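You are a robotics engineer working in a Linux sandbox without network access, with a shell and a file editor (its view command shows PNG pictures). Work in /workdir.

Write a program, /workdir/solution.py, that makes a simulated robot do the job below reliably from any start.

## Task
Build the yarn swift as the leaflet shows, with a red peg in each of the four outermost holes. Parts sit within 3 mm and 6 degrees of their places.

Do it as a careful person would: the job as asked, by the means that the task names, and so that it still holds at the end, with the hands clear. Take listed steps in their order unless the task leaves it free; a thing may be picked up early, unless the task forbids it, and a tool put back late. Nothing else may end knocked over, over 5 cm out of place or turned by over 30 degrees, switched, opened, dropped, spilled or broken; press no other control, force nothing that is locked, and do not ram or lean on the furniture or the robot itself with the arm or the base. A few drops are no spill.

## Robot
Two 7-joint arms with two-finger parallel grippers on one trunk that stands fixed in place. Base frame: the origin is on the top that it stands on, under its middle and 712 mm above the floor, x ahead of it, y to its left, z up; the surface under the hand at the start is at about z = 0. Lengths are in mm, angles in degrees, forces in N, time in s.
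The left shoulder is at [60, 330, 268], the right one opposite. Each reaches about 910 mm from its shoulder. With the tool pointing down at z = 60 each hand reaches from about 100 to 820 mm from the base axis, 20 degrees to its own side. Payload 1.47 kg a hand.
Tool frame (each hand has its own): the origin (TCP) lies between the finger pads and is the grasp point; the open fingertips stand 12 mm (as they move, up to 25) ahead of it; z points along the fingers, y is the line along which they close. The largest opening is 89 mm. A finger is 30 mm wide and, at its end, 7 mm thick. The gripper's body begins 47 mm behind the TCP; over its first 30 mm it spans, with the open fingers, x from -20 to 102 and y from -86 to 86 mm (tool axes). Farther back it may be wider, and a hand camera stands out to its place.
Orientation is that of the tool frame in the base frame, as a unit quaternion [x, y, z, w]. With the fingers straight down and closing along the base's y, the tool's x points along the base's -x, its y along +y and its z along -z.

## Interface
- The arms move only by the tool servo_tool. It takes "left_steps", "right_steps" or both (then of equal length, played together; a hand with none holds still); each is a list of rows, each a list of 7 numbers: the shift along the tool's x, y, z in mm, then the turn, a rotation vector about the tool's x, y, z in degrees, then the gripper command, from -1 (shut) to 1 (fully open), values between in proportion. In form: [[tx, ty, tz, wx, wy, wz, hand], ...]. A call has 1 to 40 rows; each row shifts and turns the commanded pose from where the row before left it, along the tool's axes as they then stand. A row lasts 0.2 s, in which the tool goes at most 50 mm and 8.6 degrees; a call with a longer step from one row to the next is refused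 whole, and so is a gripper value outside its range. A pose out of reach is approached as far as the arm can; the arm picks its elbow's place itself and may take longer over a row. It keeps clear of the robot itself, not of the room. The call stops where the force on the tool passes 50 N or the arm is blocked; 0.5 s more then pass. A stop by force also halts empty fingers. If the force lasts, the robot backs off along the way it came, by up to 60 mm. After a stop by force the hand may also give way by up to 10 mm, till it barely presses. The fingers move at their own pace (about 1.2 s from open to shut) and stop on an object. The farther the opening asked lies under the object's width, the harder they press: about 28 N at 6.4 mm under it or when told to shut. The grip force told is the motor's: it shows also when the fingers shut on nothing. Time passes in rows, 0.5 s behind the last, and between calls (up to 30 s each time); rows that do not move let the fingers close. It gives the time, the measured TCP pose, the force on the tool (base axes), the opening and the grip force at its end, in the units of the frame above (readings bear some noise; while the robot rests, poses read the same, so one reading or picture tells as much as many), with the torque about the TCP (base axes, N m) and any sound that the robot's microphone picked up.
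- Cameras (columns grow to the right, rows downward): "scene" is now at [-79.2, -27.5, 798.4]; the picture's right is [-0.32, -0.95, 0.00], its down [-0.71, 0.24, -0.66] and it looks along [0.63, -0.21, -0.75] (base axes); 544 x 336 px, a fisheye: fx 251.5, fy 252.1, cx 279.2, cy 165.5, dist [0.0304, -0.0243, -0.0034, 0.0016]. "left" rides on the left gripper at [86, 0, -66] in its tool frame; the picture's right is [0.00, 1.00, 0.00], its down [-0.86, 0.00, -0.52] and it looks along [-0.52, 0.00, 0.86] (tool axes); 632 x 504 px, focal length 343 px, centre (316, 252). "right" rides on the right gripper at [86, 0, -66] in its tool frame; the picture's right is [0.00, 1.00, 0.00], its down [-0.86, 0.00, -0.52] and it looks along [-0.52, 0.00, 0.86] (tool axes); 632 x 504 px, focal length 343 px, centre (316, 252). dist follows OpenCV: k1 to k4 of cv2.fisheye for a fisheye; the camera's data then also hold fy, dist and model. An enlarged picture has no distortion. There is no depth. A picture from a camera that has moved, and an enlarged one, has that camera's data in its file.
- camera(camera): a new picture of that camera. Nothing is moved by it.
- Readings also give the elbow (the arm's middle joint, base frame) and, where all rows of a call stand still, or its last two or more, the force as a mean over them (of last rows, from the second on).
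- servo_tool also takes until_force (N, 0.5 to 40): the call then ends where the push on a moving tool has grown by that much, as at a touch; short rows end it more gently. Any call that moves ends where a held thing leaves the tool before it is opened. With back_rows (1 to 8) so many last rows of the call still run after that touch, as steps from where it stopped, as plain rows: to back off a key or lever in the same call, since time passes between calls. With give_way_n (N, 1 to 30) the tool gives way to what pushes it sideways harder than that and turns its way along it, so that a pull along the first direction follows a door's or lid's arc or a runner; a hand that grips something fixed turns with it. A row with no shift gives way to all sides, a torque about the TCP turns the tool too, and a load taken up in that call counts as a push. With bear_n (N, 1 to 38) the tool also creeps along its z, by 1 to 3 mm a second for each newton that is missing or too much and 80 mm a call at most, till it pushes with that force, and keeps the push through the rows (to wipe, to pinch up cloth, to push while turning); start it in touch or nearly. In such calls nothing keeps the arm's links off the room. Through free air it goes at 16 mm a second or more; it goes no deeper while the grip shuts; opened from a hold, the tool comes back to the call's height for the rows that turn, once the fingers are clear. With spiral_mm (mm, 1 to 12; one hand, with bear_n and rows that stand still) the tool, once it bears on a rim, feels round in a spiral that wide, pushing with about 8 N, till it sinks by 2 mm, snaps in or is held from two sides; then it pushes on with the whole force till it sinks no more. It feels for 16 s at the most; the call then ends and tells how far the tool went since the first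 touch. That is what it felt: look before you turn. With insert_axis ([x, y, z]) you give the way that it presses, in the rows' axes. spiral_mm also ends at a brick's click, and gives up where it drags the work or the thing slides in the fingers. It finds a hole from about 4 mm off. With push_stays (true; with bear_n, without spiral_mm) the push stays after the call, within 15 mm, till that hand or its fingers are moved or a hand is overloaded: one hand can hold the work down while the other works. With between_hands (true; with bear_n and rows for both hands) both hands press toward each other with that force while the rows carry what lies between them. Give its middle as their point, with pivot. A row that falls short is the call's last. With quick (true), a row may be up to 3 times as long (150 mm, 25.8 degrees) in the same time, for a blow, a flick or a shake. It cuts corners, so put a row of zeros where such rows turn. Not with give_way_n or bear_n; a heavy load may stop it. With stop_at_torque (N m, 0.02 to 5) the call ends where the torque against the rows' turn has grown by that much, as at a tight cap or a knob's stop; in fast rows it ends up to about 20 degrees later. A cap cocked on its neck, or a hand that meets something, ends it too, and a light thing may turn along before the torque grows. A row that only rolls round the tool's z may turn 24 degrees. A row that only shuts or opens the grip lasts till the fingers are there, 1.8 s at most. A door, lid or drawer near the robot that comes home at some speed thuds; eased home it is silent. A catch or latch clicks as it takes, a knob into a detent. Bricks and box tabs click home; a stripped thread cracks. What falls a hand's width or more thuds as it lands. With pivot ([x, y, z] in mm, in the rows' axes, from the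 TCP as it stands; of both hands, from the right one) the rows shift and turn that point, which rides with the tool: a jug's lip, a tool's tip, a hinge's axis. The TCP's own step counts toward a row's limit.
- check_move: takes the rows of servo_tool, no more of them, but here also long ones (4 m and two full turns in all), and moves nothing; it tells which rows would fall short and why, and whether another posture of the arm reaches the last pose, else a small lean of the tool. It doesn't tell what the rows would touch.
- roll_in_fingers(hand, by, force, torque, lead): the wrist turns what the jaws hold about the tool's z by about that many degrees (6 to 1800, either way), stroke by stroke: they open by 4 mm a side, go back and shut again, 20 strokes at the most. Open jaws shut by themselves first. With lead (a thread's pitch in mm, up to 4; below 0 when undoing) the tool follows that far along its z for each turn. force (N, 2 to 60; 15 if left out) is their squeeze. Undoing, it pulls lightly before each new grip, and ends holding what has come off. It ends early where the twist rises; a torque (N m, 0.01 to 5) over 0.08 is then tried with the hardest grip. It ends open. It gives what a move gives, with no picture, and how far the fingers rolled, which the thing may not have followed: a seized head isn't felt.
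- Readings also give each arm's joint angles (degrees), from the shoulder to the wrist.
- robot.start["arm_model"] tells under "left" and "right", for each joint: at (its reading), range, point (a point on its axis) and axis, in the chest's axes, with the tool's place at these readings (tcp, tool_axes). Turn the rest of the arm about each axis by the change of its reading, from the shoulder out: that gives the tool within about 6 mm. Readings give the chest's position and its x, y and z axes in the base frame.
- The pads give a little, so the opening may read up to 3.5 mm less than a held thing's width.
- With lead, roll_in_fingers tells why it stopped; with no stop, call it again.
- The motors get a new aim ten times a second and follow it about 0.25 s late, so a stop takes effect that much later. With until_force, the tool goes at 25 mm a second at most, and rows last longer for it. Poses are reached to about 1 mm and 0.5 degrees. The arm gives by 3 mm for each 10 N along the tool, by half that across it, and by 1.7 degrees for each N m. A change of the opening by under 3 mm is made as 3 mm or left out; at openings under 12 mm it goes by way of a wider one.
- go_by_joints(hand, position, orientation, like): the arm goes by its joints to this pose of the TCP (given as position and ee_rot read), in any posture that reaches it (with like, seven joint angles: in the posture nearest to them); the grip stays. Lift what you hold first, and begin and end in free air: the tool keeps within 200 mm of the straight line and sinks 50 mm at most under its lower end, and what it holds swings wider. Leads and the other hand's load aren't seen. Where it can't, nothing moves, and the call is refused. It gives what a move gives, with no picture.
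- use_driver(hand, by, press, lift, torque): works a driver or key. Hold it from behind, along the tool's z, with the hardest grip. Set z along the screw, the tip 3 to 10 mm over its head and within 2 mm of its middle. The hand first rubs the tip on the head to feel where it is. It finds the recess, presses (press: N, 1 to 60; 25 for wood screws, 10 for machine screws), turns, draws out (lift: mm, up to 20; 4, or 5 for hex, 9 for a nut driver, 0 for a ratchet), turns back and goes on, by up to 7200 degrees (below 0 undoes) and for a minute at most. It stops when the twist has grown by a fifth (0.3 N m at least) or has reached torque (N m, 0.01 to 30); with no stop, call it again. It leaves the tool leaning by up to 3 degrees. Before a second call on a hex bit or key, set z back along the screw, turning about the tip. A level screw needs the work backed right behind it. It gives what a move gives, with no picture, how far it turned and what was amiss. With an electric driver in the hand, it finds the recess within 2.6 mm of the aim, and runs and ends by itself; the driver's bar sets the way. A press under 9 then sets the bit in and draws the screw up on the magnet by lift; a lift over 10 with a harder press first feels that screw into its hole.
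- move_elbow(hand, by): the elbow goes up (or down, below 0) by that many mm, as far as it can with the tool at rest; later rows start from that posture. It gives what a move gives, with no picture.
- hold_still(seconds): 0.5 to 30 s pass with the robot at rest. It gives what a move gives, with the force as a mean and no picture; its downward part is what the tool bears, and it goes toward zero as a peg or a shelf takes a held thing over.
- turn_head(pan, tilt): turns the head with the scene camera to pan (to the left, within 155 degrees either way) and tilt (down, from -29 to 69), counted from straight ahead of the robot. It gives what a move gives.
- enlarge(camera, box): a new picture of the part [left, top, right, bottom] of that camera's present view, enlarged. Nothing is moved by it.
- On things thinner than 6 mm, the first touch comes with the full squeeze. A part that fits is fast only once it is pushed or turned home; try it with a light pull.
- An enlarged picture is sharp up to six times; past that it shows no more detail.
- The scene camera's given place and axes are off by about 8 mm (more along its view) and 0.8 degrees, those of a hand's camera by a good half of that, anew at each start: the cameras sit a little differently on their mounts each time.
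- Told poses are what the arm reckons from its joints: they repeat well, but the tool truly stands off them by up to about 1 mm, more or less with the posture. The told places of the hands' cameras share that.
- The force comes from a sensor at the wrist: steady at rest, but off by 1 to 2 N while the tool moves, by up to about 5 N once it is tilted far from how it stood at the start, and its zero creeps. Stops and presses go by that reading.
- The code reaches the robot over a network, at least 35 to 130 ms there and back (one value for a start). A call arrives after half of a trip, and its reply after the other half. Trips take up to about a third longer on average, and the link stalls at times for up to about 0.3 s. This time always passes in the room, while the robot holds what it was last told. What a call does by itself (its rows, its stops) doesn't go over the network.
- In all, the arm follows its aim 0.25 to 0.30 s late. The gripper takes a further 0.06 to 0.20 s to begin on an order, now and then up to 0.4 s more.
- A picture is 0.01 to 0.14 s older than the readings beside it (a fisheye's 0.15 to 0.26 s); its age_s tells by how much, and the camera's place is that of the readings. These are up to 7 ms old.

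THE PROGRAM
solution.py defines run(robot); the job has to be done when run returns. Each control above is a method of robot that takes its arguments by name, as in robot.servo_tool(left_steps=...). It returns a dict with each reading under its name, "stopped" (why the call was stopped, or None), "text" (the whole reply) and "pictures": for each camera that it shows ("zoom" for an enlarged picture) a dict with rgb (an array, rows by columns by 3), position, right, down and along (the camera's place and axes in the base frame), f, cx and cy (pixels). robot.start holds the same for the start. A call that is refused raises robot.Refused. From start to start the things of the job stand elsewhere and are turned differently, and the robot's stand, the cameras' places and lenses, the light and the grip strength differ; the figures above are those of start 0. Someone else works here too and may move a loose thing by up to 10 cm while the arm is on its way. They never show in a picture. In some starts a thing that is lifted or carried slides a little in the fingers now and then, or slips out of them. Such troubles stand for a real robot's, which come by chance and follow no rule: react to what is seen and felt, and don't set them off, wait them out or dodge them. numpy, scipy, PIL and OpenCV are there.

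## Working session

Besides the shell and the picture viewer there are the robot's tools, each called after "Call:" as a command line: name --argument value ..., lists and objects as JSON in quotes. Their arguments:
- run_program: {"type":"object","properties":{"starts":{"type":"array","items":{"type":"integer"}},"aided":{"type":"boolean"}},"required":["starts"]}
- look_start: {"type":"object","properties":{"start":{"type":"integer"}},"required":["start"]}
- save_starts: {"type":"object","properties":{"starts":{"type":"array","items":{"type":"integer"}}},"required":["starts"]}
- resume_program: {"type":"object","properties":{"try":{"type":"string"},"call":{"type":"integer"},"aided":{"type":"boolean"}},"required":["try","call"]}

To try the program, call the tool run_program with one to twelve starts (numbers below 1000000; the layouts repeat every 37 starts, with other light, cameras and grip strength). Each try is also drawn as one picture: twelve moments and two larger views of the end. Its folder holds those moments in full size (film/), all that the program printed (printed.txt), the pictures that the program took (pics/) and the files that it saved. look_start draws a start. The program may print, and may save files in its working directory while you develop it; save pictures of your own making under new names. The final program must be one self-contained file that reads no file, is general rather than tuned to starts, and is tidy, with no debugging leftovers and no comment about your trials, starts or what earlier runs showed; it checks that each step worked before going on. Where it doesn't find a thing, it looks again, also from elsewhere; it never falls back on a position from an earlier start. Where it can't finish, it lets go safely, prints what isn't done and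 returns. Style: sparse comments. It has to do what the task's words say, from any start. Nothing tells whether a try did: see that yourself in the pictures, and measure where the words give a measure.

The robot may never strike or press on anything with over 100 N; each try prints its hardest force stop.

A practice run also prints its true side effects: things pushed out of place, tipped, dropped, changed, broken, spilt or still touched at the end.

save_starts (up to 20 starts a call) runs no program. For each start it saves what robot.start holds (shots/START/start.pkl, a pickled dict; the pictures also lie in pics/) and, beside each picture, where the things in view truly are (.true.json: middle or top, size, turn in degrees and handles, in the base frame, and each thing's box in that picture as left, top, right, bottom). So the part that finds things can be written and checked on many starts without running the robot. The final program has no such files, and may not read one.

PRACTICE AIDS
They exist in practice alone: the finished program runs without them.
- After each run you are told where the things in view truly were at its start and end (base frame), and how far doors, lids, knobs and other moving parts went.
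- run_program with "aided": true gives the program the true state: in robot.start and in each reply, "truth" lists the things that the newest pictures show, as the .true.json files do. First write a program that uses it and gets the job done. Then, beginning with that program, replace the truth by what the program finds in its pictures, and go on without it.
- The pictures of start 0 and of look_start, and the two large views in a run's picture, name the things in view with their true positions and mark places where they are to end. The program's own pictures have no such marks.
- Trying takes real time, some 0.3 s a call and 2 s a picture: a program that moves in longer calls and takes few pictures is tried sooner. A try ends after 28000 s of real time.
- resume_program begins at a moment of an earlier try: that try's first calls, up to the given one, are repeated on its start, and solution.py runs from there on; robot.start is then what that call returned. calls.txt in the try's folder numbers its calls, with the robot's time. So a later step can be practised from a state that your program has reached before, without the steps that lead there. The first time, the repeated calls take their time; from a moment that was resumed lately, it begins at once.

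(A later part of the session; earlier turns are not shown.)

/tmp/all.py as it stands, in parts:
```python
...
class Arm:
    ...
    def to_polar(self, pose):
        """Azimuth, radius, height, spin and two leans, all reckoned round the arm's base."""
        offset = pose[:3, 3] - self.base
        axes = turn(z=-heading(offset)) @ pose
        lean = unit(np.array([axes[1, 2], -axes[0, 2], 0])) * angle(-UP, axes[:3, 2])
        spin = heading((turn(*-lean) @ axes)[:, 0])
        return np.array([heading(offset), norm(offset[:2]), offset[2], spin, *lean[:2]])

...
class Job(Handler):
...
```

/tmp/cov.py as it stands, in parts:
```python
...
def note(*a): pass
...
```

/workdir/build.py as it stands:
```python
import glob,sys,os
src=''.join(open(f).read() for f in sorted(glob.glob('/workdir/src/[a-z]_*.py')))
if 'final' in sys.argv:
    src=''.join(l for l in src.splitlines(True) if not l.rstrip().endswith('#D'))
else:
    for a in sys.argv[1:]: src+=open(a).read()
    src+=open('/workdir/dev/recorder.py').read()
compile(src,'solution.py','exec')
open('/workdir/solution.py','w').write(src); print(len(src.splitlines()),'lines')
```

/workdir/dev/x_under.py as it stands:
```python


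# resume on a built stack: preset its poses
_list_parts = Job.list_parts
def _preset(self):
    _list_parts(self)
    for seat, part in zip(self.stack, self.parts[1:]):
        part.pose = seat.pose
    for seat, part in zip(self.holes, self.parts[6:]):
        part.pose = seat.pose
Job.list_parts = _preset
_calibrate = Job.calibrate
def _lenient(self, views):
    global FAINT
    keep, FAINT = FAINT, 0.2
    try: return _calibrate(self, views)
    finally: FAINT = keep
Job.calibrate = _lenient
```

```bash
cd /workdir && cat runs/094*/printed.txt | head; head -5 runs/094*/log.txt; grep -n -i "resum\|call" runs/094*/calls.txt | head -3; cat runs/093_start164/printed.txt; cat keep/164/printed.txt 2>/dev/null; cat dev/recorder.py | head -70; cat dev/x_drop.py; awk 'NR>=280 && NR<=302' runs/101_start191/calls.txt | tr '\n' ';'
```

```text
Looking again: stopped in row 5 (right hand): the held thing left the tool; the commanded pose is now the measured one
The yarn swift is built.
[3 404] head [ 282. -355.    0.]
[18 418] mat [ 268. -344.    0.    0.    0.    0.] 0.8511024
[28 435] cal [ 1.9 -0.2  1.8 -0.4  0.3  0.2 -2.9 -6.1  0.   0.   0.   0. ] [ 265.1 -350.1    0.     0.     0.     0. ] [0.6 0.7 0.6] [0.5 0.4 0.3] 0.78
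[28 435] board 0.84 [ 0. -0.  0.  0.  0.  0.]
[28 435] locate bottom foot [0, 1, 2, 3] 1 0.85 [-0.2 -0.2 -0.3 -0.1 -0.2 -0.2] T [285.0, -350.0, 18.0] -90.0/0 e[-0.  -0.3 -0.3]
Looking again: stopped in row 9 (right hand): the held thing left the tool; the commanded pose is now the measured one
Stopped: too many attempts have failed
Not done: peg, the last check.


# ================================================================ development only
import pickle, time, traceback
np.set_printoptions(precision=1, suppress=True, linewidth=200)
_LOG = open('log.txt', 'w')
_REC = open('views.pkl', 'wb')
_S = dict(truth={}, n=0, job=None, calls=0, t=0)
_NAMES = {'cross foot': 'swift cross foot', 'collar': 'swift collar', 'plain arm': 'plain swift arm', 'teal arm': 'teal swift arm',
          'peg': 'swift peg', 'spindle': 'swift spindle', 'bottom foot': 'swift bottom foot'}
def note(*a):
    print('[%d %.0f]' % (_S['calls'], _S['t']), *a, file=_LOG, flush=True)
def moved(a, b):
    return np.r_[b[:3, 3] - a[:3, 3], untwist(b @ inv(a))[3:]]
def truth(part, pose):
    c = [t for t in _S['truth'] or [] if t['name'] == _NAMES[part.name]]
    if not c or pose is None: return ''
    t = min(c, key=lambda t: norm(pose[:3, 3] - t['centre']))
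    return 'T %s %s/%s e%s' % (t['centre'], t['yaw'], t['tilt'], np.round(pose[:3, 3] - t['centre'], 1))
class _Robot:
    def __init__(s, r): s._r = r; s.start = r.start; s.Refused = r.Refused
    def __getattr__(s, name):
        f = getattr(s._r, name)
        def call(**kw):
            _S['calls'] += 1
            r = f(**kw)
            _S['t'] = r.get('t', _S['t'])
            if name == 'camera': _S['truth'] = r.get('truth')
            if name == 'check_move':
                if 'fall short' in r['text']: note('   .check', r['text'][:150])
            elif r.get('stopped') or r.get('heard') or 'out of reach' in r['text'] and name != 'move_elbow':
                h = _S['job'].arm.name if _S['job'].arm else 'right'
                note('   .%s' % name, r.get('stopped'), r.get('heard', ''), 'OUT OF REACH' * ('out of reach' in r['text']), r.get(h + '_position'), r.get(h + '_contact_force'), r.get(h + '_opening'))
            return r
        return call
_view = Arm.view
def _rec_view(self, picture):
    v = _view(self, picture); v.id = _S['n']; _S['n'] += 1
    j = _S['job']
    pickle.dump(dict(id=v.id, png=cv2.imencode('.png', v.rgb, [cv2.IMWRITE_PNG_COMPRESSION, 1])[1], pic={k: x for k, x in picture.items() if k != 'rgb'},
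                     tool=self.pose, opening=self.opening, mount=self.mount_error.copy(), truth=_S['truth'], tint=getattr(j, 'tint', None), board=j.board,
                     parts=[(p.name, p.pose) for p in j.parts], held=j.parts.index(j.held) if j.held else None, in_hand=getattr(j, 'in_hand', None), arm=self.name,
                     readings={k: x for k, x in self.readings.items() if k not in ('pictures', 'truth', 'text')}), _REC)
    _REC.flush()
    return v
Arm.view = _rec_view
_init = Job.__init__
def _job_init(self, robot):
    _init(self, robot); _S['job'] = self
Job.__init__ = _job_init
_run = run
def run(robot):
    t0, c0 = time.time(), time.process_time()
    try:
        _run(_Robot(robot))
    except Exception:
        note('CRASH', traceback.format_exc()); print('CRASH', traceback.format_exc()[-200:])
    note('real %.0f cpu %.0f pictures %d' % (time.time() - t0, time.process_time() - c0, _S['n']))

# practice only: lets go of parts on the way, to exercise the recovery
_move = Arm.move
_D = dict(rng=None, seen={})
def _drop_move(self, poses, stride=45.0, touch=None):
    j = _S['job']
    if j.held is not None and self is j.arm and stride == 30 and id(j.held) not in _D['seen']:
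        if _D['rng'] is None: _D['rng'] = np.random.default_rng(int(abs(self.mount_error[0]) * 1e6))
        _D['seen'][id(j.held)] = 1
        if _D['rng'].random() < 0.55:
            k = int(_D['rng'].integers(1, len(poses)))
            _move(self, poses[:k], 15)
            self.grip_command = float((self.opening + 14) / 44.5 - 1)
            with suppress(Trouble): _move(self, poses[k:k + 1], stride)
            self.set_fingers(0)
            note('DROP', j.held.name, self.pose[:3, 3])
            raise Trouble('test drop')
    return _move(self, poses, stride, touch)
Arm.move = _drop_move
def print(*a, _p=print, **k):
    if k or not str(a[0]).startswith('Looking'): _p(*a, **k)
280 382.4 s enlarge;281 382.5 s check_move;282 384.4 s servo_tool;283 385.6 s servo_tool;284 387.4 s servo_tool;285 388.3 s move_elbow;286 390.1 s servo_tool;287 390.2 s check_move;288 393.4 s servo_tool;289 393.5 s camera;290 393.6 s check_move;291 396.4 s servo_tool;292 396.4 s camera;293 396.5 s check_move;294 399.1 s servo_tool;295 399.2 s camera;296 399.2 s check_move;297 402.1 s servo_tool;298 402.1 s camera;299 404.7 s servo_tool;300 404.8 s check_move;301 406.4 s servo_tool;302 406.5 s camera;
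```

```bash
cd /workdir && grep -nE " (39[5-9]|40[0-6])\.[0-9] s" runs/093_start164/calls.txt | tr '\n' ';'; grep -nE "find|inspect|MISS" runs/094*/log.txt | head -12; cp dev/x_under.py /tmp/x_under2.py; cat >> /tmp/x_under2.py <<'EOF'
_insp = Job.inspect
def _inspect(self, part, guess, far):
    r = _insp(self, part, guess, far); note('INSPECT', part.name, guess[:3, 3], r, self.arm.to_polar(self.arm.pose)); return r
Job.inspect = _inspect
_find = Job.find
def _find2(self, part, views):
    global SURE
    keep, SURE = SURE, 2
    try: return _find(self, part, views)
    finally: SURE = keep
Job.find = _find2
EOF
python build.py /tmp/x_under2.py
```

```text
289:289 395.4 s servo_tool;290:290 395.5 s camera;291:291 395.5 s check_move;292:292 398.2 s servo_tool;293:293 398.2 s camera;294:294 398.3 s check_move;295:295 401.2 s servo_tool;296:296 401.2 s camera;297:297 404.4 s servo_tool;298:298 404.6 s check_move;299:299 406.2 s servo_tool;300:300 406.3 s camera;301:301 406.4 s check_move;11:[28 435] MISS peg [0, 1, 2, 3] 1 0.17 [ 4.1 -0.5 -0.4 -0.2 -0.4 -0. ] T [345.0, -665.0, 53.0] -90.0/0 e[ 61.  197.8  47.6]
12:[28 435] MISS peg [0, 1, 2, 3] 1 0.09 [-0.5 -1.   0.5 -0.2 -0.2 -0. ] T [401.0, -235.0, 103.0] -15.0/1 e[-233.2    0.5   -1.5]
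16:[28 435] MISS peg [0, 1, 2, 3] 5 0.27 [-146.6 -194.   -48.7    1.1    2.4 -134.7] T [345.0, -665.0, 53.0] -90.0/0 e[-90.9   3.   -0.7]
38:[49 455] MISS peg [7, 8, 9, 10] 5 0.27 [-146.2 -201.7  -48.2   -1.6   -0.6 -134.8] T [345.0, -665.0, 53.0] -90.0/0 e[-90.7  -4.7  -0.2]
45:[70 482] MISS collar [11, 12, 13, 14, 15] 1 0.44 [ 0.   0.3  0.2  0.1 -0.  -0. ] T [285.0, -350.0, 41.0] 27.0/0 e[ 0.5 -0.3 -0.3]
51:[70 482] MISS peg [11, 12, 13, 14, 15] 5 0.36 [ -52.6 -116.   -47.4    2.7   -0.5 -134.7] T [345.0, -665.0, 53.0] -90.0/0 e[ 3.2 80.4  0.4]
58:[91 512] MISS collar [16, 17, 18, 19, 20] 1 0.54 [-0.2  0.1  0.2 -0.1  0.   0. ] T [285.0, -350.0, 41.0] 27.0/0 e[ 0.1 -0.2 -0.3]
64:[91 512] MISS peg [16, 17, 18, 19, 20] 5 0.29 [-0.7  3.8  0.8  0.8  0.4 -0. ] T [345.0, -665.0, 53.0] -90.0/0 e[ 55.1 201.   49.1]
65:[91 512] find peg 8 0.73 T [560.0, -623.0, 11.0] -12.0/89 e[ 1.8 -0.  -1.3]
97:[160 602] MISS collar [45, 46, 47, 48] 1 0.58 [-0.  -0.2 -0.   0.  -0.  -0. ] T [285.0, -350.0, 41.0] 27.0/0 e[ 0.2 -0.7 -0.5]
101:[160 602] MISS peg [45, 46, 47, 48] 1 0.10 [-2.8  0.9  1.6  0.  -0.   0.2] T [418.0, -803.0, 11.0] 142.0/89 e[-50.7  12.9  30.3]
104:[160 602] MISS peg [45, 46, 47, 48] 5 0.30 [-146.3 -193.6  -47.7    0.7    1.9 -134.7] T [345.0, -665.0, 53.0] -90.0/0 e[-90.7   3.2  -0. ]
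2154 lines
```

Call:
resume_program --try "093_start164" --call 296 --aided true

```text
start 164: the program ran to its end; ended at 891 s after 323 calls; force stops 0; side effects: none; picture: runs/102_start164/film.png
truly, at the start (base frame, mm): swift cross foot middle [363.0, -15.0, 18.0], turned -91.0 degrees; swift spindle middle [255.0, -50.0, 50.0], turned -90.0 degrees; swift collar middle [305.0, -134.0, 17.0], turned 74.0 degrees; plain swift arm middle [163.0, -112.0, 15.0], turned -89.0 degrees; teal swift arm middle [114.0, -642.0, 14.0], turned 99.0 degrees; swift peg middle [255.0, -580.0, 53.0], turned -90.0 degrees; swift peg middle [255.0, -665.0, 53.0], turned -90.0 degrees; swift peg middle [345.0, -580.0, 53.0], turned -90.0 degrees; swift peg middle [345.0, -665.0, 53.0], turned -90.0 degrees; felt pen middle [612.0, -124.0, 298.0], turned 56.0 degrees; jute pouch middle [635.0, -93.0, 310.0], turned -90.0 degrees; sealed crayon case middle [625.0, 136.0, 422.0], turned -90.0 degrees; twine roll middle [623.0, -333.0, 322.0], turned -90.0 degrees; twine roll middle [623.0, -333.0, 246.0], turned -90.0 degrees; yarn swift leaflet middle [510.0, -350.0, 133.0], turned -90.0 degrees; twine roll middle [623.0, -397.0, 322.0], turned -90.0 degrees
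truly, at the end (base frame, mm): swift cross foot middle [285.0, -350.0, 18.0], turned 180.0 degrees; swift spindle middle [285.0, -351.0, 54.0], turned -149.0 degrees; swift collar middle [285.0, -350.0, 41.0], turned 25.0 degrees; plain swift arm middle [285.0, -351.0, 61.0], turned 135.0 degrees; teal swift arm middle [285.0, -351.0, 61.0], turned -135.0 degrees; swift peg middle [402.0, -236.0, 103.0], turned -16.0 degrees; swift peg middle [401.0, -468.0, 101.0], turned 133.0 degrees; swift peg middle [167.0, -467.0, 99.0], turned -106.0 degrees; swift peg middle [169.0, -234.0, 101.0], turned 0.0 degrees; coloured pencil middle [610.0, -701.0, 308.0], turned -133.0 degrees; coloured pencil middle [610.0, -721.0, 308.0], turned -146.0 degrees; coloured pencil middle [617.0, -671.0, 307.0], turned 117.0 degrees; coloured pencil middle [616.0, -728.0, 307.0], turned -155.0 degrees; paper towel roll middle [590.0, 433.0, 302.0], turned 90.0 degrees; coloured pencil middle [623.0, -714.0, 305.0], turned 143.0 degrees; jute pouch middle [635.0, -692.0, 310.0], turned -90.0 degrees
truly, parts that move: left socket flap turns from 0 (shut) to 95 (open) degrees: -0 at the start, -0 to -0 on the way, -0 at the end
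Looking again: stopped in row 5 (right hand): the held thing left the tool; the commanded pose is now the measured one
The yarn swift is built.
```

```bash
cd /workdir; diff -r src src_bak20; grep -nE "find|INSPECT|check|no way|TROUBLE|\.servo" runs/102*/log.txt | cut -c1-190 | head -30; grep -nE -B2 "INSPECT" runs/102*/log.txt | cut -c1-190 | head
```

```text
diff -r src/f_bench.py src_bak20/f_bench.py
375,377c375
<             lean = turn(y=-np.clip(heading((200, centre[0] - spot[0])), 0, 35))
<             if len(views) < 2 and self.go(
<                     shift(*spot) @ lean @ tool_pose(0 * Z, heading(spot - arm.base) + spin)):
---
>             if len(views) < 2 and self.go(tool_pose(spot, heading(spot - arm.base) + spin)):
18:[30 440]    .check right hand would fall short: row 10, 11, 12 (row 10: the arm is stretched; short by 32.0 mm and 6.0 degrees; no clear posture reaches the last pose fr
19:[31 440]    .check right hand would fall short: row 11, 12, 13 (row 11: the arm is stretched; short by 50.0 mm and 10.0 degrees; no clear posture reaches the last pose f
20:[32 440]    .check right hand would fall short: row 11, 12, 13 (row 11: the arm is stretched; short by 24.0 mm and 4.0 degrees; no clear posture reaches the last pose fr
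21:[33 440]    .check right hand would fall short: row 12, 13, 14 (row 12: the arm is stretched; short by 18.0 mm and 2.0 degrees; no clear posture reaches the last pose fr
22:[34 440]    .check right hand would fall short: row 14, 15, 16 (row 14: the arm is stretched; short by 12.0 mm and 1.0 degrees; no clear posture reaches the last pose fr
23:[35 440]    .check right hand would fall short: row 15, 16, 17 (row 15: the arm is stretched; short by 46.0 mm and 1.0 degrees; no clear posture reaches the last pose fr
24:[36 440]    .check right hand would fall short: row 15, 16, 17 (row 15: the arm is stretched; short by 35.0 mm and 1.0 degrees; no clear posture reaches the last pose fr
25:[37 440]    .check right hand would fall short: row 15, 16, 17 (row 15: the arm is stretched; short by 25.0 mm and 1.0 degrees; no clear posture reaches the last pose fr
26:[37 440] no way
27:[49 455] no way
65:[91 512] find peg 8 0.73 T [560.0, -623.0, 11.0] -12.0/89 e[ 0.5 -0.4  0.1]
67:[99 528] INSPECT peg [ 560.5 -623.4   11.1] 0.9566321516864327 [-42.5 434.2 199.3 -44.9  23.7 -26.1]
96:[152 600]    .servo_tool stopped in row 5 (right hand): the held thing left the tool; the commanded pose is now the measured one   [401.0, -713.7, 87.2] [0.2, -0.2, 0.2] 0.0
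97:[152 600] TROUBLE stopped in row 5 (right hand): the held thing left the tool; the commanded pose is now the measured one
110:[168 620] find peg 8 0.94 T [439.0, -837.0, 11.0] -42.0/89 e[0.5 0.  0.5]
112:[177 638] INSPECT peg [ 439.5 -837.    11.5] 0.9224131543037473 [-57.1 591.2 200.1 -45.2  13.9  -8.7]
65-[91 512] find peg 8 0.73 T [560.0, -623.0, 11.0] -12.0/89 e[ 0.5 -0.4  0.1]
66-[99 528] locate peg [22, 24] 2 0.96 [-0.9  0.1  0.2 -0.  -0.   0.6] T [560.0, -623.0, 11.0] -12.0/89 e[-0.4 -0.3  0.3]
67:[99 528] INSPECT peg [ 560.5 -623.4   11.1] 0.9566321516864327 [-42.5 434.2 199.3 -44.9  23.7 -26.1]
--
110-[168 620] find peg 8 0.94 T [439.0, -837.0, 11.0] -42.0/89 e[0.5 0.  0.5]
111-[177 638] locate peg [52, 54] 2 0.92 [ 0.  -0.1 -0.4 -2.4  2.2 -0.7] T [439.0, -837.0, 11.0] -42.0/89 e[ 0.5 -0.1  0.1]
112:[177 638] INSPECT peg [ 439.5 -837.    11.5] 0.9224131543037473 [-57.1 591.2 200.1 -45.2  13.9  -8.7]
```

```bash
cd /workdir && python build.py dev/x_under.py
```

```text
2143 lines
```

Call:
resume_program --try "101_start191" --call 298 --aided true

```text
start 191: the program ran to its end; ended at 872 s after 382 calls; force stops 0; side effects: none; picture: runs/103_start191/film.png
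truly, at the start (base frame, mm): swift cross foot middle [365.0, -90.0, 18.0], turned -90.0 degrees; swift collar middle [261.0, -5.0, 17.0], turned 109.0 degrees; plain swift arm middle [161.0, -194.0, 15.0], turned 87.0 degrees; teal swift arm middle [162.0, -587.0, 15.0], turned 75.0 degrees; swift peg middle [255.0, -580.0, 53.0], turned -90.0 degrees; swift peg middle [255.0, -665.0, 53.0], turned -90.0 degrees; swift peg middle [345.0, -580.0, 53.0], turned -90.0 degrees; swift peg middle [345.0, -665.0, 53.0], turned -90.0 degrees; jute pouch middle [635.0, -93.0, 310.0], turned -90.0 degrees; twine roll middle [623.0, -333.0, 246.0], turned -90.0 degrees; twine roll middle [623.0, -333.0, 322.0], turned -90.0 degrees; sealed crayon case middle [625.0, 136.0, 422.0], turned -90.0 degrees; yarn swift leaflet middle [510.0, -350.0, 133.0], turned -90.0 degrees; twine roll middle [623.0, -397.0, 246.0], turned -90.0 degrees; big clear tub middle [623.0, -397.0, 296.0], turned -90.0 degrees; twine roll middle [623.0, -397.0, 322.0], turned -90.0 degrees
truly, at the end (base frame, mm): swift cross foot middle [285.0, -350.0, 18.0], turned 180.0 degrees; swift spindle middle [285.0, -350.0, 54.0], turned -150.0 degrees; swift collar middle [285.0, -350.0, 41.0], turned 46.0 degrees; plain swift arm middle [286.0, -350.0, 61.0], turned -45.0 degrees; teal swift arm middle [286.0, -350.0, 61.0], turned -135.0 degrees; swift peg middle [402.0, -232.0, 101.0], turned -22.0 degrees; swift peg middle [639.0, -815.0, 11.0], turned -42.0 degrees; swift peg middle [170.0, -467.0, 101.0], turned -104.0 degrees; swift peg middle [403.0, -466.0, 101.0], turned -62.0 degrees; felt pen middle [613.0, -64.0, 298.0], turned -100.0 degrees; paper towel roll middle [590.0, 433.0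, 302.0], turned 90.0 degrees; jute pouch middle [635.0, -93.0, 310.0], turned -90.0 degrees; twine roll middle [623.0, -333.0, 322.0], turned -90.0 degrees; twine roll middle [623.0, -333.0, 246.0], turned -90.0 degrees; sealed crayon case middle [625.0, 136.0, 422.0], turned -90.0 degrees; yarn swift leaflet middle [510.0, -350.0, 133.0], turned -90.0 degrees
truly, parts that move: left socket flap turns from 0 (shut) to 95 (open) degrees: -0 at the start, -0 to -0 on the way, -0 at the end
Not done: peg.
```

```bash
cd /workdir && grep -nE "find|INSPECT|no plan|=====|TROUBLE|\.servo|drag|locate peg \[[0-9]+, [0-9]+\] 2|MISS peg \[[0-9]+, [0-9]+\] 2" runs/103*/log.txt | cut -c1-190 | head -50
```

```text
17:[28 436] ===== peg
52:[70 481] find peg 8 0.69 T [639.0, -815.0, 11.0] -42.0/89 e[-37.1   7.8  15.4]
53:[78 492] MISS peg [17, 19] 2 0.04 [2.4 0.2 2.  0.3 0.1 0. ] T [639.0, -815.0, 11.0] -42.0/89 e[-34.8   8.   17.4]
54:[78 492] find peg 8 0.53 T [639.0, -815.0, 11.0] -42.0/89 e[-29.4 -20.    5.6]
55:[86 500] MISS peg [21, 23] 2 0.05 [-1.4 -0.2 -0.8  0.2  0.2 -0.3] T [639.0, -815.0, 11.0] -42.0/89 e[-30.8 -20.2   4.9]
56:[86 500] find peg 8 0.39 T [639.0, -815.0, 11.0] -42.0/89 e[-37.1   7.8  15.4]
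57:[94 509] MISS peg [25, 27] 2 0.05 [ 2.3  0.3  2.6  0.2  0.3 -0.5] T [639.0, -815.0, 11.0] -42.0/89 e[-34.8   8.1  18. ]
71:[115 537] find peg 8 0.50 T [639.0, -815.0, 11.0] -42.0/89 e[-34.5 -16.4  16.3]
72:[123 551] MISS peg [34, 36] 2 0.12 [-0.3  0.7 -1.2 -0.6 -0.4 -1.4] T [639.0, -815.0, 11.0] -42.0/89 e[-34.8 -15.7  15. ]
73:[123 551] find peg 8 0.40 T [639.0, -815.0, 11.0] -42.0/89 e[-61.6 -16.6  37.9]
74:[131 560] MISS peg [38, 40] 2 0.13 [  -1.    -1.9   -0.1 -134.9  -40.7 -107.7] T [639.0, -815.0, 11.0] -42.0/89 e[-62.5 -18.5  37.8]
75:[131 560] find peg 8 0.20 T [639.0, -815.0, 11.0] -42.0/89 e[-34.5 -16.4  16.3]
89:[149 586] ===== peg
125:[184 639] ===== peg
158:[221 674] find peg 8 0.46 T [639.0, -815.0, 11.0] -42.0/89 e[-40.5  23.7  20. ]
159:[229 685] MISS peg [71, 73] 2 0.03 [ 1.1 -0.7  1.5 -0.8 -0.1 -0.6] T [639.0, -815.0, 11.0] -42.0/89 e[-39.4  23.   21.5]
160:[229 685] find peg 8 0.43 T [639.0, -815.0, 11.0] -42.0/89 e[-31.1   4.9  10.6]
161:[237 694] MISS peg [75, 77] 2 0.05 [ 0.2 -0.3  1.1  1.3  0.8 -0.6] T [639.0, -815.0, 11.0] -42.0/89 e[-30.9   4.5  11.6]
162:[237 694] find peg 8 0.16 T [639.0, -815.0, 11.0] -42.0/89 e[-40.5  23.7  20. ]
176:[258 721] find peg 8 0.46 T [639.0, -815.0, 11.0] -42.0/89 e[-54.  -21.8  28.3]
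177:[266 736] MISS peg [84, 86] 2 0.11 [ -1.1  -0.2   0.2  87.2  31.3 153.8] T [639.0, -815.0, 11.0] -42.0/89 e[-55.1 -22.   28.6]
202:[299 775] ===== peg
235:[336 806] find peg 8 0.47 T [639.0, -815.0, 11.0] -42.0/89 e[-27.7  -4.3   7.3]
236:[344 822] MISS peg [105, 107] 2 0.05 [ 1.4  0.2  2.4  1.4  1.2 -1.4] T [639.0, -815.0, 11.0] -42.0/89 e[-26.3  -4.1   9.7]
237:[344 822] find peg 8 0.17 T [639.0, -815.0, 11.0] -42.0/89 e[-27.7  -4.3   7.3]
249:[360 839] find peg 8 0.49 T [639.0, -815.0, 11.0] -42.0/89 e[-42.4 -18.2  21. ]
250:[369 857] MISS peg [114, 116] 2 0.10 [ -0.6   0.   -1.   81.4  22.  157.7] T [639.0, -815.0, 11.0] -42.0/89 e[-43.  -18.2  20. ]
251:[369 857] find peg 8 0.19 T [639.0, -815.0, 11.0] -42.0/89 e[-42.4 -18.2  21. ]
```

```bash
cd /workdir && python build.py final && grep -cE "note\(|truth|#D" solution.py; awk 'length>100' solution.py | wc -l; cp solution.py dev/final_104.py; cp -r src src_bak21; diff solution.py dev/final_101.py
```

```text
2044 lines
0
0
1217,1219c1217
<             lean = turn(y=-np.clip(heading((200, centre[0] - spot[0])), 0, 35))
<             if len(views) < 2 and self.go(
<                     shift(*spot) @ lean @ tool_pose(0 * Z, heading(spot - arm.base) + spin)):
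---
>             if len(views) < 2 and self.go(tool_pose(spot, heading(spot - arm.base) + spin)):
```

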